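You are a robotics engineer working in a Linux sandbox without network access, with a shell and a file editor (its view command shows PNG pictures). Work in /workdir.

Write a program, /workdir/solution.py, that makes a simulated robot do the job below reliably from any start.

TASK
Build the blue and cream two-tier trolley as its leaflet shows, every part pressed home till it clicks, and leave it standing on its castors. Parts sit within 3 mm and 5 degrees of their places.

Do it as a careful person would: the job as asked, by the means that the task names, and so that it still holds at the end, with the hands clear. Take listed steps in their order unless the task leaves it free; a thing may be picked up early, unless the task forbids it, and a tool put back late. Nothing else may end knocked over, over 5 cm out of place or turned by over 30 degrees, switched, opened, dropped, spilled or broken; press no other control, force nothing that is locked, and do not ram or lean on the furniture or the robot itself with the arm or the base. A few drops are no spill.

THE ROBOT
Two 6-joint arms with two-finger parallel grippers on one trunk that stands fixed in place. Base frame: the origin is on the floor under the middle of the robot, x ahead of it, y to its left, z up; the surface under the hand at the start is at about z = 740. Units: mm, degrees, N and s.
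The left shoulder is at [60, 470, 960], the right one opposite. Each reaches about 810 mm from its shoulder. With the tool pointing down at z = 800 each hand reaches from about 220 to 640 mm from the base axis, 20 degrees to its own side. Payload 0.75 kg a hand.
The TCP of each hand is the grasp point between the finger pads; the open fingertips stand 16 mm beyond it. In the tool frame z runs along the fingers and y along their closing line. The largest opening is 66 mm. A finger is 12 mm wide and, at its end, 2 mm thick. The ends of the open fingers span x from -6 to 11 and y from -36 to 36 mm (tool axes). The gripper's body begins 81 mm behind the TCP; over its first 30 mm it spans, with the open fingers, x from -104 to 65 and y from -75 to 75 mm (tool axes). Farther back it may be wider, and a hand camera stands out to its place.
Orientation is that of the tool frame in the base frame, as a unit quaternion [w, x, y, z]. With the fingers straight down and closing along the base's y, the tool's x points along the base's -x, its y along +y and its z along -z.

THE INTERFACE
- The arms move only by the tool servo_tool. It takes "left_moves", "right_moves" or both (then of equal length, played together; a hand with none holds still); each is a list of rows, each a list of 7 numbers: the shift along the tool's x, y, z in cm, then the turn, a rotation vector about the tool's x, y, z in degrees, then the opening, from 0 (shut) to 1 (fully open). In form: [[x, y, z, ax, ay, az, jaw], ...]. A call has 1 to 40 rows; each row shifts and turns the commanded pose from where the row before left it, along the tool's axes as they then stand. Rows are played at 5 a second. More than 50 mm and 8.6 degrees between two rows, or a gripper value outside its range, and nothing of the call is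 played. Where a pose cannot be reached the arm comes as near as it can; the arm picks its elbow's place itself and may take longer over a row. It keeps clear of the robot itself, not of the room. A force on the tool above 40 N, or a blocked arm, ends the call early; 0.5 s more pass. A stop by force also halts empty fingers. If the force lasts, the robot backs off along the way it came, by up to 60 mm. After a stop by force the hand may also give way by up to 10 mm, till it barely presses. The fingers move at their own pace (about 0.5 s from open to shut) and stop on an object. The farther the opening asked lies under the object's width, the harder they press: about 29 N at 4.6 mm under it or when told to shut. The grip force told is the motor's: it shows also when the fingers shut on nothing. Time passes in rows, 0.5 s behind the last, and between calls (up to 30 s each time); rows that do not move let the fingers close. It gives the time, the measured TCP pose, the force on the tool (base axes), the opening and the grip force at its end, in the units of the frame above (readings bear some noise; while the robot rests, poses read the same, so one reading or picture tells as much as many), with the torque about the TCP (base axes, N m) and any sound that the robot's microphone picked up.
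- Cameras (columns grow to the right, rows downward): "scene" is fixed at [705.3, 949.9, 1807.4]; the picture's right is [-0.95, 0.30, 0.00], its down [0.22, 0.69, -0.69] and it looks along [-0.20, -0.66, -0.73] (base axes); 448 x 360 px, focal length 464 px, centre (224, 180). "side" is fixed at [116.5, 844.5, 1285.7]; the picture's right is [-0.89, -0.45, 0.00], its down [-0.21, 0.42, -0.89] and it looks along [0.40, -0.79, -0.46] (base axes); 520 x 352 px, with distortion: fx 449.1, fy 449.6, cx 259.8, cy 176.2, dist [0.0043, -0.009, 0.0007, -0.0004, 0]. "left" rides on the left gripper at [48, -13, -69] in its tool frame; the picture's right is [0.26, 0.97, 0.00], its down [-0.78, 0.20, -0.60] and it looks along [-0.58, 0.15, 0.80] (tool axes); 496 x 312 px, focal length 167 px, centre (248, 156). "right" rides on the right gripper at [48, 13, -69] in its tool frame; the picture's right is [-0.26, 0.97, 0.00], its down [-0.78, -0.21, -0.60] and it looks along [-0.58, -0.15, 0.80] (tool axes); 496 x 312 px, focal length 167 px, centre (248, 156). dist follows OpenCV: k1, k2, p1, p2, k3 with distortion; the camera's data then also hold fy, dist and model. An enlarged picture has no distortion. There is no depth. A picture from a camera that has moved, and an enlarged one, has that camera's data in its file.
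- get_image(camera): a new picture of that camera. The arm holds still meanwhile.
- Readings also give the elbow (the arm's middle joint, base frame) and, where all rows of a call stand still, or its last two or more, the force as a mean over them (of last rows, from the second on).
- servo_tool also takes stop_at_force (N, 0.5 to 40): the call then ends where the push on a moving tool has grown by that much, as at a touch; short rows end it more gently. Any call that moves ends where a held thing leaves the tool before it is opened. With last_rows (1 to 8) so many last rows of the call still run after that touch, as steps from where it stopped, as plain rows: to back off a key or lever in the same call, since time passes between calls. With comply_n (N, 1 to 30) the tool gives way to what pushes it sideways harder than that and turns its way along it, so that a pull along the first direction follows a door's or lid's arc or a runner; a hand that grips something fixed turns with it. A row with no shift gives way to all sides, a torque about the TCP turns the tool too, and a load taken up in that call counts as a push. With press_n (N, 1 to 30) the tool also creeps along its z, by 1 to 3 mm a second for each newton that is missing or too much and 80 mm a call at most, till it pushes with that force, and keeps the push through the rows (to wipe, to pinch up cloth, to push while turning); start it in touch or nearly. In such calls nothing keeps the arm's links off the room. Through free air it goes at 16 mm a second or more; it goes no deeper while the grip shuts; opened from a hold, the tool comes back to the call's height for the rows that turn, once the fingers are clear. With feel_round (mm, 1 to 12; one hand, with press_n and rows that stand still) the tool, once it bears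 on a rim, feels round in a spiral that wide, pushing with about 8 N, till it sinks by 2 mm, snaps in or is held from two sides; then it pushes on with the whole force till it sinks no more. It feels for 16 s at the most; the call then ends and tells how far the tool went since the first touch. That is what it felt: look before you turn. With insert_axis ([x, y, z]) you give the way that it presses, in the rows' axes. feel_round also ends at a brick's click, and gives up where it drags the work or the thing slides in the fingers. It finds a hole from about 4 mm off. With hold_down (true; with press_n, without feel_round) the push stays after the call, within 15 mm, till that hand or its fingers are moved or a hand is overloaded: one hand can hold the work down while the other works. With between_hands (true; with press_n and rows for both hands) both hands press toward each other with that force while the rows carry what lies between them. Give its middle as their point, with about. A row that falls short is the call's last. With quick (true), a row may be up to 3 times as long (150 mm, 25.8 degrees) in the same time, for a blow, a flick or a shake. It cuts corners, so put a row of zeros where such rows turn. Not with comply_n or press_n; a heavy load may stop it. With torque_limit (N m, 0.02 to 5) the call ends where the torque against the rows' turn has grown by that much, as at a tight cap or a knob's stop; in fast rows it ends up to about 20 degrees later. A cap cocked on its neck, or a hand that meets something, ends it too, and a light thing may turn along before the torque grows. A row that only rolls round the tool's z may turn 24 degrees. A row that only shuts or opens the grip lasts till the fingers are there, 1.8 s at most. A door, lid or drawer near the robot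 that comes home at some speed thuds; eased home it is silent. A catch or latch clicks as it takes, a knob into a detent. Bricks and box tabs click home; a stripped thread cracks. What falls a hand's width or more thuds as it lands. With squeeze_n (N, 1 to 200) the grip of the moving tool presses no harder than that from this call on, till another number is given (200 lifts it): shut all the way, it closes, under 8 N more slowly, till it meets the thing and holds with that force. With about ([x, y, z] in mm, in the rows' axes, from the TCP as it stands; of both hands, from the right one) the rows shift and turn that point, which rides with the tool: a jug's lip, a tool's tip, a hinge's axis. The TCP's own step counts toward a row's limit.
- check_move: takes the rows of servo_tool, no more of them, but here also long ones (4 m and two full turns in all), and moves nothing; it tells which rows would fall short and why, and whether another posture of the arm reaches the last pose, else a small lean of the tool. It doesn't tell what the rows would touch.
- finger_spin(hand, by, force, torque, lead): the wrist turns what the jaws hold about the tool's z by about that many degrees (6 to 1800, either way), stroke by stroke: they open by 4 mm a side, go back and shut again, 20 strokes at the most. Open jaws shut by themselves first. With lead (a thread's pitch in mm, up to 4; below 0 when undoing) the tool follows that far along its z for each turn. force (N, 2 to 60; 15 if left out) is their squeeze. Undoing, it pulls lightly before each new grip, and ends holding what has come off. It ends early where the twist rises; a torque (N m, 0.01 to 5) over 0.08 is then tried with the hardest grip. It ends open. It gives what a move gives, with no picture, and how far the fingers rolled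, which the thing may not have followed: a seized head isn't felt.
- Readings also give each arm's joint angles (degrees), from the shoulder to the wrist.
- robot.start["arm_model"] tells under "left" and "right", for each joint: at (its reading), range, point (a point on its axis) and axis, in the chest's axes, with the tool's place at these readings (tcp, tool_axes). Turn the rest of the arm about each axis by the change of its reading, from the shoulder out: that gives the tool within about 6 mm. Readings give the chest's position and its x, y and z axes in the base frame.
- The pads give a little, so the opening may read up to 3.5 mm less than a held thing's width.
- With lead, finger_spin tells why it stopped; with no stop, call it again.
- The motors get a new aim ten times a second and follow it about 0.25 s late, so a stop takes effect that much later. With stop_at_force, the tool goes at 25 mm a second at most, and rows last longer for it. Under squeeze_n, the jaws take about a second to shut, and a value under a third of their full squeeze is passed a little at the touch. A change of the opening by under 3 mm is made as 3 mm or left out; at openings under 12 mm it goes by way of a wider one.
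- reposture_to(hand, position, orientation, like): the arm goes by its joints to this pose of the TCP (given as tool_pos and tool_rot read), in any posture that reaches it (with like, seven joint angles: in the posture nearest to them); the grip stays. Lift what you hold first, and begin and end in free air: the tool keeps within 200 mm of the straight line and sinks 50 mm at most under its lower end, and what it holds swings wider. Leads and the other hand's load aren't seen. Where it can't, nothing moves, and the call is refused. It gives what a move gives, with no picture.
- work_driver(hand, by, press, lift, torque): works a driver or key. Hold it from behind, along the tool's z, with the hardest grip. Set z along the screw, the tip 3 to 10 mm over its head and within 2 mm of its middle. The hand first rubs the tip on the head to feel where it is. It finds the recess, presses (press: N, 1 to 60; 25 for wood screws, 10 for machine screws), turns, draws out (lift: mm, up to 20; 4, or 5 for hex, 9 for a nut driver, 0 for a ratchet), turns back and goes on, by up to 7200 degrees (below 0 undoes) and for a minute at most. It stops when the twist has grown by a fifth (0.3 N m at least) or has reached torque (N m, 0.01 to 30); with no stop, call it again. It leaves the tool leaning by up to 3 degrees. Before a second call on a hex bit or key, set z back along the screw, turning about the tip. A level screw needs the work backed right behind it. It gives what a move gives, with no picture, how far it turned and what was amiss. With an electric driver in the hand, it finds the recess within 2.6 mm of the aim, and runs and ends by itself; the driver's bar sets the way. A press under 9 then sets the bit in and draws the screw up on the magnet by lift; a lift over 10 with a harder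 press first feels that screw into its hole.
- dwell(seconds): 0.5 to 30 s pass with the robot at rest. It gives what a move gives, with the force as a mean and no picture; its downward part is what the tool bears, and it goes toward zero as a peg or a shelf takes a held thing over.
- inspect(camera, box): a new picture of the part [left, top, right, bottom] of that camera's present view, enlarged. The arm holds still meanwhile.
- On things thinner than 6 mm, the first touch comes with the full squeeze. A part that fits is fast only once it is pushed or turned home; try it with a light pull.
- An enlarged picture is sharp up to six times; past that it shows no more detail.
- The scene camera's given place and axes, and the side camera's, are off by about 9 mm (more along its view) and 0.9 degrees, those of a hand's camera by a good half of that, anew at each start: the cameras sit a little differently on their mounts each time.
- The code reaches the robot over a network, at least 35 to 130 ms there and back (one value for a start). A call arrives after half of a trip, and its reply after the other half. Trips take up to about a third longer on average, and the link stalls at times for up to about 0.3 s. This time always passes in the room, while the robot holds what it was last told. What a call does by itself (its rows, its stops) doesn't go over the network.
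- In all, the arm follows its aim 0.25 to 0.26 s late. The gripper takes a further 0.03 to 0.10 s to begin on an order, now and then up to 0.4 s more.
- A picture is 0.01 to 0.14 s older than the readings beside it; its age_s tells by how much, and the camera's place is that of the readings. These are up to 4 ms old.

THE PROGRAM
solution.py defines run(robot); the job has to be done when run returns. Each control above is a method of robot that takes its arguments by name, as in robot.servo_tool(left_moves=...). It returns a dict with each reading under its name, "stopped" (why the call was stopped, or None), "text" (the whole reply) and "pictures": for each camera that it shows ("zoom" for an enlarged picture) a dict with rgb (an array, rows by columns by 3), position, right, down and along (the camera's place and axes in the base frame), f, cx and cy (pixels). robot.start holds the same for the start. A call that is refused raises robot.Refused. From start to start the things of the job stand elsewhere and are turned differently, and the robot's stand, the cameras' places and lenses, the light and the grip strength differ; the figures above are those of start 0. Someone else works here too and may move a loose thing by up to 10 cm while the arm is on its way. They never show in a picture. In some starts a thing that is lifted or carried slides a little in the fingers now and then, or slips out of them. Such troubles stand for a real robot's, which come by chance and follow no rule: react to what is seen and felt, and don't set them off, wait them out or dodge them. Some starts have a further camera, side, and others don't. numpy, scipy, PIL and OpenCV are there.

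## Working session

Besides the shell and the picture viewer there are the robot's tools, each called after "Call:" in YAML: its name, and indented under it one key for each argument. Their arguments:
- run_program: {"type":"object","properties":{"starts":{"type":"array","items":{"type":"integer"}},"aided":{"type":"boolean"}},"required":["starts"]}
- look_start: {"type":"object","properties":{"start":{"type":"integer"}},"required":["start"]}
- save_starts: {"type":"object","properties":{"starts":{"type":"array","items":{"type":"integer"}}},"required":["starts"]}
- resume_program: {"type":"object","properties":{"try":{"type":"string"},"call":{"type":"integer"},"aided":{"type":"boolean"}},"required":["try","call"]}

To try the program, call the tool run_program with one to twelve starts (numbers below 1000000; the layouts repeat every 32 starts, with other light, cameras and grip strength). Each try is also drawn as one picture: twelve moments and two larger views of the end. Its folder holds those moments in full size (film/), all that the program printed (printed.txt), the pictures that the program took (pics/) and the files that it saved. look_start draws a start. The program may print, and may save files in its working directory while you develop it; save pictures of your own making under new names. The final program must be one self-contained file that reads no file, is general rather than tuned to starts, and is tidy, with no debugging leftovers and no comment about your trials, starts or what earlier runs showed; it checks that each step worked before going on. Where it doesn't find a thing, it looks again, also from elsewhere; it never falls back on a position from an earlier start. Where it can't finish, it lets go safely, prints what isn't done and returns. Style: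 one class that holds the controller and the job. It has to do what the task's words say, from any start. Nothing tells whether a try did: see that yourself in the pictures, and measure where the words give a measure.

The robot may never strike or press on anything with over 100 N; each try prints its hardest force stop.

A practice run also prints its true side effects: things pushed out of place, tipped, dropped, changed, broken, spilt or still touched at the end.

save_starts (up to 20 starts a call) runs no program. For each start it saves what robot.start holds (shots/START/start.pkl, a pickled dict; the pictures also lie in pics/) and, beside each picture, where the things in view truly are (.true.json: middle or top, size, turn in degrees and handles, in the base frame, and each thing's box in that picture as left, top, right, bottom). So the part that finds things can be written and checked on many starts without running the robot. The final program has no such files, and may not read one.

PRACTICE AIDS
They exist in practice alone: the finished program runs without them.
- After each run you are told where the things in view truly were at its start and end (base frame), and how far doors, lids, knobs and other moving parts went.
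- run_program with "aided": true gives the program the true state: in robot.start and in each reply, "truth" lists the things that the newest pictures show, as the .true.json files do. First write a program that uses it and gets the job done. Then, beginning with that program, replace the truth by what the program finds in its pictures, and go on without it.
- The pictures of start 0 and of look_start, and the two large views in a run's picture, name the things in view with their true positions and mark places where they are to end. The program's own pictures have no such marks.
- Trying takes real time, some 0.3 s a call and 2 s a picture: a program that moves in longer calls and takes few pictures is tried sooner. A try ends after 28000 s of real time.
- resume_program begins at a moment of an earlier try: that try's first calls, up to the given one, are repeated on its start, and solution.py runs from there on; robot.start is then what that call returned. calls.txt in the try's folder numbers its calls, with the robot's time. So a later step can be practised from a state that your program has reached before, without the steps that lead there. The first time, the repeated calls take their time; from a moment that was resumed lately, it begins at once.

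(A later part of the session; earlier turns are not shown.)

```bash
cd /workdir; ls runs | tail -12; cat runs/066_start131/notes.txt | head -150
```

```text
065_start61
065_start85
065_start87
065_start93
066_start128
066_start129
066_start130
066_start131
066_start132
066_start133
066_start134
066_start135
[73 t82 v23] cal [10, 11] [7.59 7.83 5.06 7.44 9.28 8.1 ] 15.91 [504.73  58.47 774.  ]
[102 t113 v32] tray blue 133 [504.56  58.38 774.19] [ 0. -0. -1.] 89.59
[102 t113 v32] leaflet [629.43  69.38 740.  ] -1.55 446.0 24
[105 t120 v33] tray cream 127 [ 516.41 -366.31  742.73] [ 0. -0.  1.] 75.54
[105 t120 v33] tube 0.88 [582. 340. 762.] -12
[105 t120 v33] tube 0.85 [594. 382. 762.] -12
[105 t120 v33] tube 0.85 [604. 426. 762.] -12
[105 t120 v33] tube 0.8 [614. 470. 762.] -12
[105 t120 v33] cap strip 0.2 [324.  20. 754.] 90
[105 t120 v33] castor block 0.17 [352. 370. 762.] 90
[105 t120 v33] thing None [ 530.96 -171.53  750.  ] 324 128.16
[105 t120 v33] thing None [ 277.78 -144.27  750.  ] 332 75.88
[105 t120 v33] thing None [380.24 -55.85 750.  ] 328 115.95
[105 t120 v33] thing None [388.99 127.38 750.  ] 324 130.62
[105 t120 v33] thing None [303.38 163.74 750.  ] 2368 73.99
[105 t120 v33] thing None [293.25 353.6  750.  ] 764 26.94
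[105 t120 v33] thing None [403.95 479.43 750.  ] 1592 53.62
[105 t120 v33] table 258.0 556.0
[105 t120 v33] site [465.   15.  775.1] 128.12
[105 t120 v33] MARK finding the parts 0
[115 t140 v36] examine castor True 1.7 [295.58 174.27 752.47] [-0.04 -1.    0.01] [ 0.01 -0.01 -1.  ]
[115 t140 v36] thing None [318.93 142.42 750.  ] 904 31.07
[126 t153 v39] examine castor True 1.74 [320.3  146.18 754.89] [-0.71 -0.48  0.51] [ 0.56 -0.83  0.01]
[126 t153 v39] grasps [295.58 174.27 752.47] right [('left', 'stem', 2), ('left', 'disc', 101), ('right', 'disc', 174)]
[131 t162 v40] last look castor 0.78 0.9 174.44 [ 66.85  60.2   56.28  22.07  32.85 104.75]
[138 t171 v40] TEXT ['heard: thud']
[138 t172 v40] took disc [0.0]
[138 t172 v40] TROUBLE the fingers missed the disc
[145 t183 v41] tray blue 146 [504.44  58.31 774.16] [ 0. -0. -1.] 89.5
[149 t188 v42] tray cream 130 [ 516.84 -366.69  742.61] [ 0. -0.  1.] 75.53
[177 t221 v50] thing None [339.09 136.7  750.  ] 564 60.43
[177 t221 v50] tube 0.89 [584. 338. 762.] -12
[177 t221 v50] tube 0.82 [602. 426. 762.] -12
[177 t221 v50] tube 0.8 [610. 470. 762.] -12
[177 t221 v50] tube 0.79 [594. 382. 762.] -12
[196 t248 v56] thing blue [517.19 197.89 784.  ] 148 174.49
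[196 t248 v56] thing blue [468. 198. 784.] 108 172.02
[206 t261 v59] examine castor True 1.74 [336.99 138.02 755.15] [-0.85 -0.14  0.51] [ 0.19 -0.98  0.04]
[215 t272 v62] examine cap True 1.74 [390.1  127.9  749.98] [0.72 0.7  0.06] [-0.68  0.71 -0.18]
[215 t272 v62] grasps [336.99 138.02 755.15] right [('left', 'wheel', 51), ('left', 'stem', 28), ('right', 'wheel', 123)]
[220 t280 v63] last look castor 0.46 0.51 123.66 [ 73.09  61.61  48.59 -26.81  47.64  51.21]
[227 t290 v63] took wheel [22.6]
[227 t290 v63] lift [57, 57, 67]
[228 t293 v63] lay [ 373.  -160.   746.2] 160.0 -53.78 [47.12 33.19 99.03 -2.65 47.86 67.37]
[244 t315 v66] examine castor True 1.78 [ 373.03 -160.1   755.04] [-0.81  0.25  0.52] [-0.31 -0.95 -0.03]
[248 t320 v67] last look castor 0.76 0.79 9.79 [  33.82   49.66   76.46   20.13   75.45 -138.89]
[255 t331 v67] took stem [10.8]
[255 t331 v67] lift [0, 0, 0]
[256 t334 v67] meet [380.   0. 910.] [0.43 0.74 0.52] 11.73 [56.35 27.23 83.16  0.92 39.28 -5.6 ]
[266 t351 v67] taker 12.43 [-33.31  41.89  72.79 -65.58  76.31  19.07] [ 0.99 -2.62 -1.12]
[275 t364 v69] watch castor 2 0.69 [-1.67  0.7   1.46] [ 0. -3.  0.]
[281 t375 v69] taker 9.51 [-33.71  39.86  72.53 -61.47  75.88  15.78] [ 0.06  0.06 -0.65]
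[282 t377 v69] handed 30.7 [-0.25 -1.06 -0.74] [-1.2  -0.16  0.25]
[285 t383 v69] insert castor 1 0 18.43 [ -35.57   32.05   96.14   -2.33   53.95 -126.78]
[289 t389 v70] tray blue 142 [504.3   58.66 774.11] [ 0. -0. -1.] 89.58
[297 t401 v72] watch castor 2 0.54 [ 0.5 -1.7 -0.1] [-0.   1.2 -0. ]
[303 t413 v72] hooked [ -4.27   2.81 -10.07] 30.7
[305 t414 v72] TEXT ['heard: snap']
[305 t415 v72] push 9 [0, 0] [0.89 0.36 1.41] [[2.6, -0.1, 12.2]]
[308 t420 v72] MARK castor 1 1
[317 t429 v75] examine castor True 1.76 [294.45 352.25 754.6 ] [-0.   -0.85  0.53] [ 1.   -0.02 -0.03]
[321 t437 v76] last look castor 0.75 0.66 30.58 [ -1.51  17.42 145.68 -61.69  31.39 142.65]
[328 t448 v76] took stem [10.8]
[328 t448 v76] lift [7, 7, 7]
[329 t451 v76] meet [430.   0. 910.] [ 0.18 -0.68  0.71] 12.09 [-44.87  30.74  79.63 -30.69  40.85  45.83]
[340 t469 v76] taker 7.18 [37.24 36.96 70.76 44.66 62.56  3.58] [-1.13 -1.1   0.12]
[341 t470 v76] handed 30.0 [-1.29  0.51 -0.24] [-0.67 -0.46  0.07]
[344 t476 v76] insert castor 3 0 5.93 [ 49.26  45.01  71.55  -2.64  63.05 139.93]
[348 t482 v77] tray blue 138 [500.43  63.24 773.91] [ 0. -0. -1.] 90.21
[356 t494 v79] watch castor 2 0.5 [ 0.11  1.7  -1.09] [0.  0.9 0. ]
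[363 t508 v79] hooked [ -4.45  -3.56 -11.69] 30.0
[365 t509 v79] TEXT ['heard: snap']
[365 t510 v79] push 9 [0, 0] [ 0.37 -0.18  0.56] [[1.4, 2.5, 12.3]]
[368 t515 v79] MARK castor 2 2
[372 t520 v80] tray blue 139 [496.63  58.31 774.21] [ 0. -0. -1.] 89.32
[376 t526 v81] tray cream 132 [ 516.53 -366.32  742.54] [ 0. -0.  1.] 75.54
[405 t559 v89] tube 0.92 [584. 338. 762.] -12
[405 t559 v89] tube 0.91 [612. 470. 762.] -12
[405 t559 v89] tube 0.89 [602. 426. 762.] -12
[405 t559 v89] tube 0.83 [594. 382. 762.] -12
[405 t559 v89] site [465.   15.  775.1] 128.11
[414 t572 v92] examine cap True 1.89 [ 532.11 -173.63  748.89] [ 0.15 -0.99 -0.02] [0.99 0.15 0.05]
[414 t572 v92] grasps [ 532.11 -173.63  748.89] right [('right', 'cap', 9), ('right', 'lump', 71)]
[418 t578 v93] last look cap 0.71 0.8 9.32 [ 31.11  53.94  62.12   2.28  62.07 110.75]
[425 t589 v93] took cap [16.3]
[425 t589 v93] lift [0, 0, 0]
[426 t592 v93] lay [ 393.  -210.   746.2] 20.0 -59.04 [38.6  36.02 98.02 -1.73 49.04 18.24]
[441 t612 v96] examine cap True 1.85 [382.48 -54.43 750.07] [0.87 0.48 0.07] [-0.49  0.87  0.07]
[441 t612 v96] grasps [382.48 -54.43 750.07] left [('left', 'cap', 93), ('left', 'lump', 111), ('right', 'cap', 42), ('right', 'lump', 102)]
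[447 t623 v97] last look cap 0.79 0.92 93.92 [-65.78  67.53  38.24  24.49  72.56  80.07]
[452 t631 v97] took cap [16.6]
[452 t631 v97] lift [28, 0, 0]
[453 t633 v97] lay [453.  290.  746.2] 100.0 -43.02 [-31.14  43.41  86.31  14.68  67.94  38.05]
[470 t656 v100] examine cap True 1.87 [389.93 127.87 749.69] [0.74 0.67 0.01] [-0.67  0.74 -0.04]
[470 t656 v100] grasps [389.93 127.87 749.69] left [('left', 'cap', 9), ('left', 'lump', 84), ('right', 'cap', 32), ('right', 'lump', 104)]
[474 t661 v101] last look cap 0.63 0.9 9.55 [ -60.76   49.01   82.59   40.31   69.35 -128.61]
[477 t667 v101] took cap [16.6]
[477 t667 v101] lift [0, 0, 0]
[478 t670 v101] lay [443.  400.  746.2] 100.0 -38.71 [ -25.36   43.87   93.69   30.66   74.35 -145.78]
[503 t702 v107] MARK making room 2
[522 t724 v113] examine castor True 1.81 [406.88 472.46 754.85] [-0.77 -0.36  0.53] [ 0.41 -0.91 -0.03]
[522 t724 v113] grasps [406.88 472.46 754.85] right [('left', 'wheel', 21), ('left', 'stem', 9)]
[526 t730 v114] last look castor 0.84 0.96 171.81 [  2.13  27.99 114.54  -4.92  49.51  -9.79]
[533 t741 v114] took wheel [22.8]
[533 t741 v114] lift [73, 53, 52]
[534 t744 v114] lay [ 343.  -130.   746.2] 140.0 55.87 [-70.69  55.35  70.14  55.12  28.2  -78.87]
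[550 t768 v117] examine castor True 1.83 [ 341.77 -126.47  754.59] [-0.67  0.54  0.51] [-0.65 -0.76 -0.04]
[559 t779 v120] examine cap True 1.91 [ 276.34 -143.57  749.79] [-0.65  0.76 -0.06] [-0.76 -0.64  0.1 ]
[563 t784 v121] last look castor 0.76 0.64 8.39 [  36.55   42.42   91.86   30.83   59.38 -125.19]
[570 t795 v121] took stem [10.8]
[570 t795 v121] lift [0, 0, 0]
[571 t798 v121] meet [380.   0. 910.] [0.22 0.83 0.52] 14.18 [ 53.36  28.29  81.35  13.96  42.82 -30.84]
[583 t817 v121] taker 12.32 [-32.99  41.11  72.12 -64.24  79.09   9.96] [ 0.77 -1.29 -1.1 ]
[584 t818 v121] handed 29.8 [ 1.18 -0.3  -0.96] [-1.44  0.   -0.1 ]
[587 t824 v121] insert castor 0 12 8.21 [ -21.66   51.97   59.32  -17.64   65.82 -107.21]
[591 t830 v122] tray blue 138 [496.67  58.35 773.94] [ 0. -0. -1.] 89.45
[598 t839 v124] watch castor 2 0.62 [ 0.07 -1.2  -1.53] [ 0.  0. -0.]
[605 t852 v124] hooked [ -4.31   4.64 -12.44] 29.5
[607 t854 v124] push 9 [0, 0] [-0.08  0.21  1.25] [[4.4, -2.4, 11.7]]
[608 t854 v124] TEXT ['heard: snap']
[608 t856 v124] push 16 [0, 0] [-0.33  0.84  0.27] [[3.3, -2.3, 14.0]]
[611 t860 v124] MARK castor 3 3
[648 t899 v135] examine cap True 1.89 [438.81 398.58 749.45] [-0.17  0.98 -0.03] [-0.98 -0.17  0.09]
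[657 t910 v138] examine cap True 1.87 [461.01 286.49 749.02] [-0.18  0.98 -0.01] [-0.95 -0.17  0.26]
[667 t922 v141] examine cap True 1.84 [ 392.54 -209.1   749.34] [0.94 0.34 0.02] [-0.34  0.93  0.09]
[693 t951 v149] thing None [ 389.72 -210.51  750.  ] 312 63.65
[693 t951 v149] thing None [ 277.61 -145.13  750.  ] 304 138.23
[693 t951 v149] thing None [461.49 284.2  750.  ] 284 145.76
[693 t951 v149] thing None [439.17 395.49 750.  ] 300 105.0
[712 t976 v155] thing blue [411.68 -15.03 784.  ] 248 148.65
[712 t976 v155] thing blue [490.54  64.69 784.  ] 104 72.8
[721 t986 v158] examine cap True 1.9 [438.71 398.49 749.3 ] [-0.17  0.99 -0.02] [-0.98 -0.17 -0.13]
[730 t997 v161] examine cap True 1.82 [461.   286.72 748.99] [-0.17  0.98  0.04] [-0.95 -0.18  0.25]
[758 t1032 v170] examine cap True 1.87 [ 276.64 -143.57  749.21] [-0.63  0.78 -0.04] [-0.78 -0.63  0.06]
[767 t1042 v173] examine cap True 1.82 [ 392.48 -209.24  749.02] [0.93 0.37 0.07] [-0.38  0.92  0.06]
[793 t1072 v181] thing None [ 390.25 -210.    750.  ] 292 122.39
[793 t1072 v181] thing None [ 277.49 -145.17  750.  ] 300 136.41
[793 t1072 v181] thing None [582. -67. 750.] 240 0.0
[793 t1072 v181] thing None [461.27 284.75 750.  ] 320 153.97
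[793 t1072 v181] thing None [438.92 397.25 750.  ] 340 142.52
[812 t1097 v187] thing blue [411.67 -15.   784.  ] 240 156.36
[812 t1097 v187] thing blue [462.71 200.79 784.  ] 112 165.28
[812 t1097 v187] thing blue [503.81 200.52 784.  ] 124 181.11
[821 t1107 v190] examine cap True 1.9 [438.69 398.51 749.14] [-0.17  0.98 -0.02] [-0.93 -0.17 -0.34]
[830 t1118 v193] examine cap True 1.83 [461.06 286.61 749.16] [-0.16  0.98  0.08] [-0.99 -0.16 -0.02]
[867 t1166 v205] examine cap True 1.88 [ 276.37 -143.47  749.77] [-0.63  0.77 -0.04] [-0.76 -0.63 -0.14]
[886 t1190 v211] examine cap True 1.77 [ 392.49 -208.96  749.37] [0.92 0.38 0.09] [-0.37  0.92 -0.12]
[912 t1221 v219] thing None [ 391.28 -210.24  750.  ] 300 69.41
[912 t1221 v219] thing None [ 278.39 -145.88  750.  ] 264 64.28
[912 t1221 v219] thing None [461.67 283.17 750.  ] 288 153.5
```

```bash
cd /workdir; wc -l src/*; cat src/30_parts.py
```

```text
   239 src/10_math.py
   131 src/20_pattern.py
   458 src/30_parts.py
   371 src/50_control.py
   490 src/60_survey.py
   835 src/70_handle.py
     3 src/90_run.py
  2527 total

def level(T, height):
    """The pose of a tray that lies flat at that height, either way up."""
    return frame(about(2, heading(T[:3, 0])) @ about(0, 180 * (T[2, 2] < 0)), [*T[:2, 3], height])


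# ---------------------------------------------------------------- the small parts
# A part's frame lies at the end that goes into a socket, z along the part. A castor's wheel
# trails toward x and turns about y. Shapes are lists of convex pieces.

def lathe(*profile, arc=(0, 345), n=24):
    circle = about(2, np.linspace(*arc, n))[:, :2, 0]
    return np.vstack([flat(radius * circle, z) for radius, z in profile])


AXLE = np.array([8.5, 0, 36.3])
WHEEL = frame(np.c_[X, Z, -Y], AXLE)
TUBE_LENGTH, TUBE_PITCH, TUBE_HEIGHTS = 180.0, 45.0, (22.0, 6.2)
END_FOR_END = shift(Z * TUBE_LENGTH) @ turn(0, 180)
SHAPES = {
    "castor": [lathe((5.4, 0), (6.2, 1.2), (6.2, 15)), lathe((7.85, 15), (7.85, 18)), lathe((6.9, 18), (6.9, 32)),
               place(WHEEL, lathe((13, -11.9), (13.8, -11), (13.8, 11), (13, 11.9))),
               place(WHEEL, lathe((16.1, -10.5), (16.1, 10.5), arc=(-177, -10), n=12))],
    "cap": [lathe((5.4, 0), (6.2, 1.2), (6.2, 9)), lathe((9.1, 9), (9.1, 17.5), (7, 22))],
    "tube": [lathe((6.2, 0), (6.2, TUBE_LENGTH))]}
MIDDLE = {"castor": np.array([5, 0, 28.0]), "cap": np.array([0, 0, 14.0]), "tube": Z * TUBE_LENGTH / 2}
RESTS = {  # the ways in which a part comes to lie, the usual one first
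    "castor": [about(1, pitch) for pitch in (59, -91, 0, 15, 35)] + [about(0, 90), about(0, -90)],
    "cap": [about(1, 90), np.eye(3), about(1, 180)]}
BLOCKS = {"cap strip": (50, (200, 44, 14)), "castor block": (60, (236, 56, 22))}  # hole pitch, size
FAINT = 0.3  # the sharpness of an edge that is barely to be seen
TRAY_BLUE = np.array([0.70, 1, 1.22])
FINGER = ((18, -4, 11, 4), (-30, -20, 21, 24), (-50, -26, 33, 31), (-75, -32, 33, 38))  # z, x range, thickness
CALIBRATION_VIEWS = (  # yaw, tilt and roll of the left tool, and the camera's distance
    (0, 0, 0, 230), (10, 25, -30, 260), (-30, 30, 40, 210), (-45, 45, 0, 300), (-50, 80, 25, 260),
    (-85, 70, -50, 250), (-80, 25, 20, 200), (-140, 10, 0, 240), (-100, -15, 0, 170), (-60, 0, 60, 280),
    (-40, 15, -70, 170), (-10, 50, 60, 220))


def part_box(kind, T):
    points = np.vstack(SHAPES[kind])
    return box(T @ shift((points.min(0) + points.max(0)) / 2), np.ptp(points, axis=0) - 2)


def corners(solid, margin=0):
    return place(solid.T, grid((1, -1), (1, -1), (1, -1)).T * (solid.half + margin))


def paint(image, pixels, value=1):
    """Fills the convex hull of the pixels."""
    hull = cv2.convexHull(np.round((np.clip(pixels, -4000, 4000) - 0.5) * 8).astype(np.int32))
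    cv2.fillConvexPoly(image, hull, value, shift=3)


def hues(rgb, blur=0.8):
    """Red over green and green over blue, as logarithms, and the brightness."""
    light = np.log(cv2.GaussianBlur(rgb.astype(np.float32), (0, 0), blur) + 4)
    return light[..., 0] - light[..., 1], light[..., 1] - light[..., 2], np.exp(light[..., 1])


def blueness(rgb):
    """From -1 on wood, paper and cream plastic to 1 on blue plastic."""
    red, green, _ = hues(rgb)
    return np.clip(-(red + green + 0.12) / 0.12, -1, 1)


def partness(rgb):
    """Like blueness, but it takes in the castors' dark grey hubs and cuts edges in their middle."""
    r, g, b = cv2.split(cv2.GaussianBlur(rgb.astype(np.float32), (0, 0), 0.9))
    share = np.interp(r, [60, 110], [0.82, 1.05]).astype(np.float32)
    return np.clip((b - share * r - 2) / (0.1 * r + 4), -1, 1)


def navyness(rgb):
    """From -1 on the blue tray, whose blue is greenish, to 1 on the castors."""
    r, g, b = cv2.split(cv2.GaussianBlur(rgb.astype(np.float32), (0, 0), 1.2))
    return np.clip((b - g - 0.92 * np.abs(g - r) - 1.5) / (0.02 * g + 0.7), -1, 1)


def creamness(rgb, gap=0.08):
    """From -1 on wood and blue plastic to 1 on cream plastic, which is at least by the gap less red than the wood."""
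    red, green, light = hues(rgb)
    wood = min(np.median(np.r_[red[red > 0.14], 0.2]), 0.23)
    return np.clip(np.minimum((wood - gap - red) / 0.06, np.maximum((green - 0.07) / 0.06, (light - 235) / 10)), -1, 1)


def bar(length, width, yaw, reach, at=(0, 0)):
    """A square picture, reach pixels from middle to edge, of a turned rectangle."""
    u, v = np.meshgrid(*[np.arange(-reach, reach + 1)] * 2)
    p = np.stack([u, v], -1) @ about(2, yaw)[:2, :2] - at
    return np.clip(np.array([length, width]) / 2 + 0.5 - np.abs(p), 0, 1).prod(-1).astype(np.float32)


def best_turns(image, kernel, yaws):
    """The best response of a turned kernel at each pixel, and the yaw that gives it."""
    responses = np.array([cv2.filter2D(image, -1, kernel(yaw), borderType=cv2.BORDER_CONSTANT) for yaw in yaws])
    return responses.max(0), np.asarray(yaws)[responses.argmax(0)]


def edge_points(evidence, covered):
    """Points, finer than a pixel, where the evidence changes its sign."""
    contours, _ = cv2.findContours((evidence > 0).astype(np.uint8), cv2.RETR_LIST, cv2.CHAIN_APPROX_NONE)
    u, v = np.vstack([c[::3, 0] for c in contours if len(c) > 60] + [np.zeros((0, 2), int)]).T
    blocked = cv2.dilate(np.pad(covered[1:-1, 1:-1], 1, constant_values=True).astype(np.uint8), np.ones((7, 7)))
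    u, v = u[blocked[v, u] == 0], v[blocked[v, u] == 0]
    slope = np.c_[cv2.Sobel(evidence, -1, 1, 0)[v, u], cv2.Sobel(evidence, -1, 0, 1)[v, u]] / 8
    steep = norm(slope)[:, None] + 1e-6
    return np.c_[u, v] + 0.5 - slope / steep * np.clip(evidence[v, u, None] / steep, 0, 1)


def outline_distance(view, T, shape, pixels):
    """How far the pixels lie outside the outline of a shape, in mm at the shape."""
    distances = []
    for piece in shape:
        hull = cv2.convexHull(project(view, place(T, piece)).astype(np.float32))[:, 0].astype(float)
        edges = np.roll(hull, -1, 0) - hull
        long = norm(edges) > 0.05
        normals = unit(edges[long]) @ [[0, -1], [1, 0]]
        distances.append((pixels @ normals.T - (hull[long] * normals).sum(1)).max(1))
    return np.min(distances, 0) * place(inv(view.T), place(T, shape[-1].mean(0)))[2] / view.f


def fit_outline(views, T, kind, prior, reach=(3, 2, 1.2, 0.8)):
    """Moves a part, from T, until its outline lies on the edges in the views.

    The prior weighs turns about and shifts along the part's own axes.
    """
    def pose(x):
        return T @ shift(MIDDLE[kind]) @ twist(x) @ shift(-MIDDLE[kind])

    x = np.zeros(6)
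    for limit in reach:
        near = [v.edges[np.abs(outline_distance(v, pose(x), SHAPES[kind], v.edges)) < 1.5 * limit] for v in views]
        x = fit(lambda x: np.concatenate([outline_distance(v, pose(x), SHAPES[kind], p) for v, p in zip(views, near)]),
                x, prior, [limit, limit], step=0.05)
    return pose(x)


def agreement(views, T, kind):
    """The mean evidence inside the outline of a part, over the views."""
    total, area = 0.0, 1.0
    for view in views:
        inside = np.zeros(view.evidence.shape, np.uint8)
        for piece in SHAPES[kind]:
            paint(inside, project(view, place(T, piece)))
        total += view.evidence[(inside > 0) & ~view.covered].sum()
        area += ((inside > 0) & ~view.covered).sum()
    return total / area


def contour(view, T, kind):
    """Points of a part, in its own axes, that make its outline in a view, and the outline's normals there."""
    points, normals = [], []
    for piece in SHAPES[kind]:
        ends = piece[cv2.convexHull(project(view, place(T, piece)).astype(np.float32), returnPoints=False)[:, 0]]
        for a, b in zip(ends, np.roll(ends, -1, 0)):
            points += list(np.linspace(a, b, int(norm(b - a) / 2) + 1, endpoint=False))
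            normal = unit(np.diff(project(view, place(T, [a, b])), axis=0)[0]) @ [[0, -1], [1, 0]]
            normals += [normal] * (len(points) - len(normals))
    pixels = project(view, place(T, points))
    u, v = np.clip(pixels, 0, np.array(view.covered.shape[::-1]) - 1).astype(int).T
    seen = (outline_distance(view, T, SHAPES[kind], pixels) > -0.2) & ~view.covered[v, u] & (norm(pixels - np.c_[u, v]) < 2)
    return np.array(points)[seen], np.array(normals)[seen]


def support(views, T, kind):
    """The share of a part's outline that runs along edges in the views."""
    near = [False]
    for view in views:
        pixels = project(view, place(T, contour(view, T, kind)[0]))
        near += list(cKDTree(view.edges).query(pixels)[0] * norm(T[:3, 3] - view.T[:3, 3]) / view.f < 1.5)
    return np.mean(near)


def sharpness(view, points, normals, blur):
    """For rows of points: how much each looks like an edge with that normal in the picture, and how much like clutter."""
    sigma = blur * view.f / norm(points[len(points) // 2].reshape(-1, 3).mean(0) - view.T[:3, 3])
    r, g, b = cv2.split(cv2.GaussianBlur(np.log(view.rgb + 10, dtype=np.float32), (0, 0), sigma) * np.float32(sigma / 8))
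    image, pixels = cv2.merge([g, 3 * (r - g), 3 * (g - b)]), (project(view, points) - 0.5).astype(np.float32)
    dx, dy, seen = (cv2.remap(layer, pixels.reshape(len(points), -1, 2), None, cv2.INTER_LINEAR).reshape(*points.shape[:-1], -1)
                    for layer in (cv2.Sobel(image, -1, 1, 0), cv2.Sobel(image, -1, 0, 1), np.float32(~view.covered)))
    across, along = (norm(dx * n[..., :1] + dy * n[..., 1:]) for n in (normals, normals @ [[0, -1], [1, 0]]))
    return (np.where(seen[..., 0] > 0.5, np.maximum(across - 1.5 * along, 0) / (across + 0.03), FAINT),
            np.where(seen[..., 0] > 0.5, along / (along + 0.03), FAINT / 2))


def contrast(view, T, kind, poses, blur):
    """For each of the poses, which lie near T: how sharply the picture changes across the part's outline."""
    points, normals = contour(view, T, kind)
    return sharpness(view, place(poses, points), normals, blur)[0] if len(points) else np.zeros((len(poses), 1))


def track(views, T, kind, plane):
    """Finds a part that may have slid or pivoted from T in the x-z plane of a frame of its own; with a score."""
    for blur, step, counts in ((0.7, 1, (11, 0, 11, 4)), (0.4, 0.5, (3, 3, 3, 2)), (0.25, 0.2, (2, 2, 2, 2))):
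        x, y, z, pivot = step * grid(*(range(-n, n + 1) for n in counts))
        poses = T @ plane @ frame(about(1, 3 * pivot), np.c_[x, y, z]) @ inv(plane)
        score = np.hstack([contrast(view, T, kind, poses, blur) for view in views]).mean(1)
        best = np.argmax(score - (x ** 2 + z ** 2 + 4 * pivot ** 2 + 20 * y ** 2) / 4000)
        T = poses[best]
    return T, score[best]


def track_tube(views, T, grip):
    """Finds the low end of a tube that may have moved a little from T in fingers at the pose grip; with a score.

    First comes the axis, with sharp edges beside it and no clutter between them, and then the end along it.
    """
    def facing(view):
        sight = T[:3, 3] - view.T[:3, 3]
        across = unit(np.cross(T[:3, 2], sight))
        normal = unit(np.diff(project(view, T[:3, 3] + np.outer([0, 1], across)), axis=0)[0])
        return across, np.cross(across, T[:3, 2]) * np.sign(sight @ T[:3, 2]), normal

    held, poses = (inv(T) @ grip)[2, 3], T @ turn(2, heading((inv(T) @ grip)[:3, 1]) - 90)
    top, tip, aside = grid(range(-3, 4), np.arange(-12, 12.1, 0.5), np.arange(-2.5, 2.6, 0.5))
    poses = poses @ frame(about(1, np.degrees((top - tip) / held)), np.c_[tip, aside, 0 * tip])
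    axes, score = place(poses, np.outer(np.linspace(6, max(held, 40), 24), Z)), -top ** 2 / 300 - tip ** 2 / 3000 - aside ** 2 / 150
    for view in views:
        across, _, normal = facing(view)
        edge, clutter = sharpness(view, axes[:, :, None] + np.outer([-6.1, 6.1, -4.5, -2, 2, 4.5], across), normal, 0.35)
        score += (edge[..., :2].mean((1, 2)) - clutter[..., 2:].mean((1, 2))) / len(views)
    T, ends = poses[score.argmax()], np.arange(30, -30.1, -0.5)
    axis, total = place(T, np.outer(ends, Z))[:, None], -(ends / 25) ** 2
    for view in views:
        across, away, normal = facing(view)
        rim = 6.1 * about(2, np.linspace(30, 150, 9))[:, :2, 0] @ [across, away]
        normals = unit(np.gradient(project(view, T[:3, 3] + rim), axis=0)) @ [[0, -1], [1, 0]]
        total += np.cumsum(sharpness(view, axis + np.outer([-6.1, 6.1], across), normal, 0.35)[0].mean(1) - FAINT) / 2
        total += 18 * sharpness(view, axis + rim, normals, 0.35)[0].mean(1)
    return T @ shift(Z * ends[total.argmax()]), score.max() + FAINT / 2


def slipped(view, T, grip):
    """How far a tube has slid from T through fingers at the pose grip, and its pose then."""
    deeper, pivot = grid((-3, -1.5, 0, 1.5, 3), range(-55, 56))
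    play, held, found = grip @ frame(about(1, pivot), np.outer(deeper, Z)) @ inv(grip), (inv(T) @ grip)[2, 3], []
    for slide in (s for s in range(-180, 181, 10) if 0 < held - s < TUBE_LENGTH):
        start = T @ shift(Z * slide)
        scores = (contrast(view, start, "tube", play @ start, 1) - 0.2).sum(1)
        found.append((scores.max() - abs(slide) / 15, slide, play[scores.argmax()] @ start))
    return max(found, key=lambda option: option[0])[1:]


def swivel(views, seat):
    """The angle by which a fitted castor is turned from the pose seat."""
    angles, play = np.arange(-180, 180, 10), shift(grid(*[(-1, 0, 1)] * 3).T)
    scores = [np.hstack([contrast(view, T, "castor", play @ T, 0.7) for view in views]).mean(1).max()
              for T in seat @ turn(2, angles)]
    return angles[np.argmax(scores + 0.03 * (np.abs(angles) < 25))]


def find_rod(points, worth, random):
    """The pose of a tube along the line that gathers most worth among the points; or None."""
    def gathered(middle, axis):
        along = (points - middle) @ axis
        return (norm(points - middle) ** 2 - along ** 2 < 8 ** 2) & (np.abs(along) < 0.6 * TUBE_LENGTH)

    pairs = points[random.integers(len(points), size=(3000, 2))] if len(points) > 100 else []
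    lines = [((a + b) / 2, unit(b - a)) for a, b in pairs if 90 < norm(b - a) < TUBE_LENGTH][:200]
    if not lines:
        return None
    middle, axis = max(lines, key=lambda line: worth[gathered(*line)].sum())
    for _ in range(4):
        near = gathered(middle, axis)
        middle = np.average(points[near], 0, worth[near])
        axis = np.linalg.eigh(np.cov(points[near].T, aweights=worth[near]))[1][:, 2]
        along = (points[near] - middle) @ axis
        middle = middle + axis * np.percentile(along, [2, 98]).mean()
    if len(np.unique(along // 5)) * 5 < 0.55 * TUBE_LENGTH:
        return None
    for height in TABLE + np.array(TUBE_HEIGHTS):
        if abs(middle[2] - height) < 4 and abs(axis[2]) < 0.07:
            middle[2], axis[2] = height, 0
    return upright(np.cross(Z, axis), middle) @ turn(1, np.degrees(np.arccos(axis[2]))) @ shift(-MIDDLE["tube"])


def match_part(views, kind, point, ground):
    """The pose in which a part on the ground best explains the evidence near a point, and how well; or None."""
    plane, reach, play = shift([*point[:2], ground + 12]), 48, 24
    maps = []
    for view in views:
        evidence = Record(**{**vars(view), "rgb": np.where(view.covered, 0, view.evidence).astype(np.float32)})
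        image, seen = rectify(evidence, plane, (reach + play, reach + play), 1)
        maps.append(image * seen)

    def match(R):
        T, score = frame(R) @ shift(-MIDDLE[kind]), 0
        T = shift([*point[:2], ground - place(T, np.vstack(SHAPES[kind]))[:, 2].min()]) @ T
        for view, image in zip(views, maps):
            shadow, eye = np.zeros((2 * reach, 2 * reach), np.float32), view.T[:3, 3] - plane[:3, 3]
            for piece in SHAPES[kind]:
                rays = place(T, piece) - view.T[:3, 3]
                paint(shadow, (eye - rays * eye[2] / rays[:, 2:])[:, :2] + reach + 0.5)
            score = score + cv2.matchTemplate(image, shadow, cv2.TM_CCORR) / len(views)
        _, top, _, at = cv2.minMaxLoc(score)
        return top, shift([at[0] - play, at[1] - play, 0]) @ T

    matches = [(*max(map(match, about(2, np.arange(0, 360, 10)) @ rest), key=lambda found: found[0]), 0.1 * (i > 0))
               for i, rest in enumerate(RESTS[kind])]
    matches.sort(key=lambda found: -found[0])
    fits = []
    for area, resting, rarity in matches[:3]:
        if area > max(100, 0.75 * matches[0][0]):
            T = fit_outline(views, resting, kind, [0.03] * 3 + [0.1] * 3)
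            inside, outline = agreement(views, T, kind), support(views, T, kind)
            merit = outline + (inside + area / matches[0][0]) / 2 - rarity - abs(slope(T) - slope(resting)) / 200
            fits.append(Record(kind=kind, T=T, point=place(T, MIDDLE[kind]), area=area, merit=merit,
                               sure=inside > 0.5 and outline > 0.6))
    return max(fits, key=lambda found: found.merit, default=None)


# ---------------------------------------------------------------- ways to hold things

PAD = np.array([3.5, 0, 16])  # the middle of the fingertips' edge, in the tool's axes
HOLDS = {  # the opening for each hold, and the widths that it may read
    "wheel": (36, 17, 38), "disc": (44, 17, 40), "stem": (24, 9, 16), "hood": (50, 27.4, 32.6), "cap": (27, 14.5, 19.5), "tube": (26, 5.5, 14),
    "wall": (24, 0.7, 5), "lump": (33, 9, 28), "fitted castor": (50, 19.5, 25)}
KINDS = {"wheel": "castor", "disc": "castor", "stem": "castor", "hood": "castor", "cap": "cap", "lump": "cap", "tube": "tube"}
LOADS = {  # spheres (x, y, z, radius) that cover what a hand carries
    "wheel": [[0, 0, 0, 39]], "disc": [[-9, 0, 12, 29]], "castor": [[5, 0, 28, 28]],
    "cap": [[0, 0, 12, 14]], "lump": [[0, 0, 9, 15]],
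    "tube": [[0, 0, z, 11] for z in range(6, 180, 14)],
    "wall": grid(np.linspace(-136, 136, 9), np.linspace(-75, 75, 5), [17], [27]).T}
LYING = {"castor": (25, -31, -15), "cap": (22, 25, 0), "tube": (95, 10, -35)}  # half length; a grip's pitch and place
DROPS = np.array([0, 4, 8, 16, 32])  # from how high a part may be let go
SEAT = {"castor": 15, "cap": 9, "tube": 16}
ENTERED = {"castor": 6.5, "cap": 4.5, "tube": 4.5}  # the depth that shows a peg to be in its socket
FIRM_HOOK = np.array([  # a peg's way into a socket: ahead, up, its lean, and the force
    [-4, 9, 16, 0], [-4, 4, 16, 0], [-4, 1, 16, 1], [-4, -0.5, 16, 3], [-1, -1, 16, 4], [2, -1.5, 16, 4],
    [5, -2, 16, 4], [7, -2, 16, 4], [7, -2.5, 12, 4], [6, -3, 8, 4], [5, -4, 4, 4], [4, -5, 0, 4], [3, -7, 0, 4]])
LIGHT_HOOK = np.array([  # the same for a trolley that rolls away
    [-3, 10, 24, 0], [-3, 6, 24, 0], [-3, 3, 24, 0], [-3, 0.5, 24, 0], [-2, -1, 24, 0], [0, -1.5, 24, 0],
    [2, -2, 24, 0], [3, -2, 24, 0], [3, -3, 19, 0], [3, -4, 14, 0], [2.5, -5, 9, 0], [2, -6, 4, 0], [1.5, -8, 0, 0]])
CAP_HOOK = np.array([
    [-3, 10, 22, 0], [-3, 6, 22, 0], [-3, 3, 22, 0], [-3, 0.5, 22, 1], [-2, -1, 22, 2], [0, -1.5, 22, 2.5], [2, -2, 22, 2.5],
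    [3, -2, 22, 2.5], [3, -3, 17, 2.5], [3, -4, 12, 2.5], [3, -5, 8, 2.5], [3, -6, 4, 2.5], [3, -8, 0, 2.5]])
TRAY_LANDING = np.array([[1.5, -6.5, 3, 0], [1, -7, 2, 0], [0.5, -7.5, 1, 0], [0, -8, 0, 0], [0, -11, 0, 0]])
TUBE_TOP = TRAY[2] - SEAT["tube"] + TUBE_LENGTH  # above the blue tray's underside
STOREY = TUBE_TOP - 15
FITTED = {  # the tray that takes each kind of part, and the height and size of a box round the fitted part
    "castor": ("blue", -18, [44, 44, 35]), "tube": ("blue", 105, [16, 16, 182]), "cap": ("cream", 40, [18, 18, 13])}
HOOKS = {"castor": FIRM_HOOK, "tube": LIGHT_HOOK, "cap": CAP_HOOK}
PUSHES = {"castor": (9, 16, 22, 27), "tube": (9, 14, 18, 22), "cap": (9, 13, 17), "tray": (9, 14, 18, 22)}
YAWS = np.arange(0, 360, 15)


def upright(across, origin):
    """The frame with z up whose y lies along a level direction."""
    return frame(about(2, heading(across) - 90), origin)


def fingers(pitch, flip, tips):
    """The tool pitched about y, with the middle of its fingertips at a point."""
    return frame(about(1, pitch) @ pointing(flip, 0), tips) @ shift(-PAD)


def slope(T):
    return np.degrees(np.arcsin(np.clip(T[2, 2], -1, 1)))


def tube_grips(along, pitch, flip, depth):
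    """Tool poses, in a tube's axes, that come from its x side and lean toward its upper end."""
    return shift(np.multiply.outer(along, Z)) @ turn(1, 90) @ fingers(-pitch, flip, -np.multiply.outer(depth, Z))


def grasps(hold, T, ground):
    """Tool poses that take a part from the ground by a hold, their costs, and the part's pose in the tool.

    A castor that is held by its wheel swings freely; its pose is then that of its axle, with z along the tool.
    A part that is taken anyhow, as a lump or disc, has the pose of the ground under it.
    """
    if hold == "wheel":
        pitch, flip, yaw, roll, depth = grid(range(-50, 51, 10), (0, 180), (0, -12, 12, -24, 24), (0, -8, 8, -16, 16), (10, 2, -5))
        grip = fingers(0, flip, -np.outer(depth, Z))
        poses = upright(T[:3, 1], place(T, AXLE)) @ turn(2, yaw) @ turn(0, roll) @ turn(1, pitch) @ grip
        return poses, np.abs(yaw) + 1.5 * np.abs(roll) + pitch ** 2 / 80 + 3 * (10 - depth), inv(grip)
    if hold == "tube":
        end, along, pitch, flip, roll = grid((0, 1), (50, 57, 64, 75), (0, 10, 20, 30), (0, 180), (0, -15, 15))
        lying = (upright(np.cross(Z, T[:3, 2]), T[:3, 3]) @ turn(1, 90 - slope(T)) @ turn(2, 180)
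                 @ np.array([np.eye(4), END_FOR_END])[end.astype(int)])
        height = lying[:, 2, 3] + along * lying[:, 2, 2] - ground
        depth = np.minimum(height - 1.5 - pitch / 10 - np.abs(roll) / 5, 9)
        grips = tube_grips(along, pitch, flip, depth)
        poses = lying @ turn(2, roll) @ grips
        return poses, along / 2 + np.abs(roll) - pitch + 12 * (9 - depth), inv(grips)
    if hold in ("lump", "disc"):
        centre, yaws = (MIDDLE["cap"], range(-90, 90, 10)) if hold == "lump" else (AXLE, range(-45, 46, 15))
        yaw, pitch, flip, roll = grid(yaws, range(-55, 56, 5), (0, 180), (0, -10, 10, -20, 20))
        lying, height = upright(np.cross(Z, T[:3, :3] @ centre), place(T, centre)), place(T, centre)[2] - ground
        depth = min(height - 2, 10) - np.abs(pitch) / 12 - np.abs(roll) * HOLDS[hold][0] / 125
        poses = lying @ turn(2, yaw) @ turn(0, roll) @ fingers(pitch, flip, -np.outer(depth, Z))
        cost = 60 + 30 * np.abs(np.sin(np.radians(2 * yaw))) + np.abs(yaw) / 6 + np.abs(pitch) / 3 + 2 * np.abs(roll)
        return poses, np.where(depth > 0, cost, np.inf), inv(poses) @ lying @ shift(-Z * height)
    pitch, flip, yaw, roll = grid(range(-45, 51, 5), (0, 180), (0, -6, 6), (0, -6, 6))
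    lean, tilt = np.radians(pitch + slope(T)), np.radians(pitch)
    if hold == "stem":
        along = 13.5 - 6.5 / np.cos(lean) - 4.8 * np.maximum(np.tan(lean), 0)
        cost = np.where(np.abs(pitch + slope(T) + 5) < 21, (pitch + slope(T)) ** 2 / 20, np.inf)
    else:
        along, cost = 10.7 + 6 * np.abs(np.cos(lean)) + 6 * max(T[2, 2], 0), 0 * pitch
    points = place(T, np.outer(along, Z))
    depth = np.minimum(points[:, 2] - ground - 1.2 - 6 * np.abs(np.sin(tilt)) - np.abs(roll) / 4, 6)
    sideways = -depth * np.tan(tilt) * (hold == "stem")
    grip = fingers(pitch, flip, np.c_[sideways, 0 * depth, -depth])
    poses = upright(np.cross(Z, T[:3, 2]), points) @ turn(2, yaw) @ turn(0, roll) @ grip
    cost = cost + 2 * np.abs(yaw) + 2 * np.abs(roll) + np.where(depth < 1.5, np.inf, 0)
    return poses, cost, inv(grip) @ turn(1, 90 - slope(T)) @ shift(-np.outer(along, Z))


def lowering(hold, inside):
    """Ways, in poses of a held part, that lay it down at the origin, and their costs."""
    if hold == "wheel":
        pitch = np.arange(-45, 46, 15)
        path = np.array([[-30, 0, 70], [-30, 0, 41], [-10, 0, 30], [7, 0, 20], [15, 0, 17.3]])
        return shift(path) @ turn(1, pitch)[:, None], pitch ** 2 / 80
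    if hold in ("lump", "disc"):
        return shift(np.add.outer(DROPS, [50, 15, 2.5])[..., None] * Z), 20 * DROPS
    lying = about(1, 90) @ about(2, -heading(inside[2, :3]))
    turns = {"stem": [about(1, 59), about(1, 75)], "cap": about(1, np.array([90, 80, 100, 65, 115])),
             "tube": [lying], "hood": [about(2, 90) @ about(0, 45), about(2, -90) @ about(0, -45)]}[hold]
    turns, extra = [*turns, pointing(0, 0) @ inside[:3, :3]], np.r_[5 * np.arange(len(turns)), 200]
    index, drop = grid(range(len(turns)), DROPS).astype(int)
    T = frame(np.array(turns)[index]) @ shift(-MIDDLE[KINDS[hold]])
    lift = drop - place(T, np.vstack(SHAPES[KINDS[hold]]))[..., 2].min(1)
    return shift(np.add.outer(lift, [50, 15, 1.5])[..., None] * Z) @ T[:, None], extra[index] + 20 * drop


def near_socket(hand):
    """The socket of the upturned tray that lies nearest to a hand."""
    return SOCKETS[1 if hand == "left" else 3]


def tray_walls(T):
    """The four walls of a tray, as solids."""
    return {f"wall {i}": box(T @ turn(2, 90 * i) @ shift([WALLS[i % 2], 0, TRAY[2] / 2]), [3, TRAY[1 - i % 2], TRAY[2]])
            for i in range(4)}


def wall_grips(x, y, pitch, flip):
    """Tool poses, in a tray's axes, that pinch the wall at (x, y) from the open side."""
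    return frame(about(2, np.where(np.abs(y) < WALLS[1], 90, 0)), np.stack([x, y, 0 * x], -1)) @ fingers(pitch, flip, Z * 12)


def long_wall_grips():
    """Wall grips at the middle of a tray's long side, and their costs."""
    pitch, flip = grid(range(-40, 41, 5), (0, 180))
    return wall_grips(-11 * np.tan(np.radians(pitch)), 0 * pitch + WALLS[1], pitch, flip), np.abs(pitch) / 3


HOOD_GRIPS = np.array([shift([8.3, 0, 30]) @ turn(0, lean) @ turn(2, flip) @ fingers(0, 0, -Z * 7)
                       for lean, flip in product((0, 15, -15, 30, -30), (90, -90))])


def approach(poses, back=(55, 20, 0)):
    """Ways that lead along the tool to the poses."""
    return poses[..., None, :, :] @ shift(-np.outer(back, Z))
```

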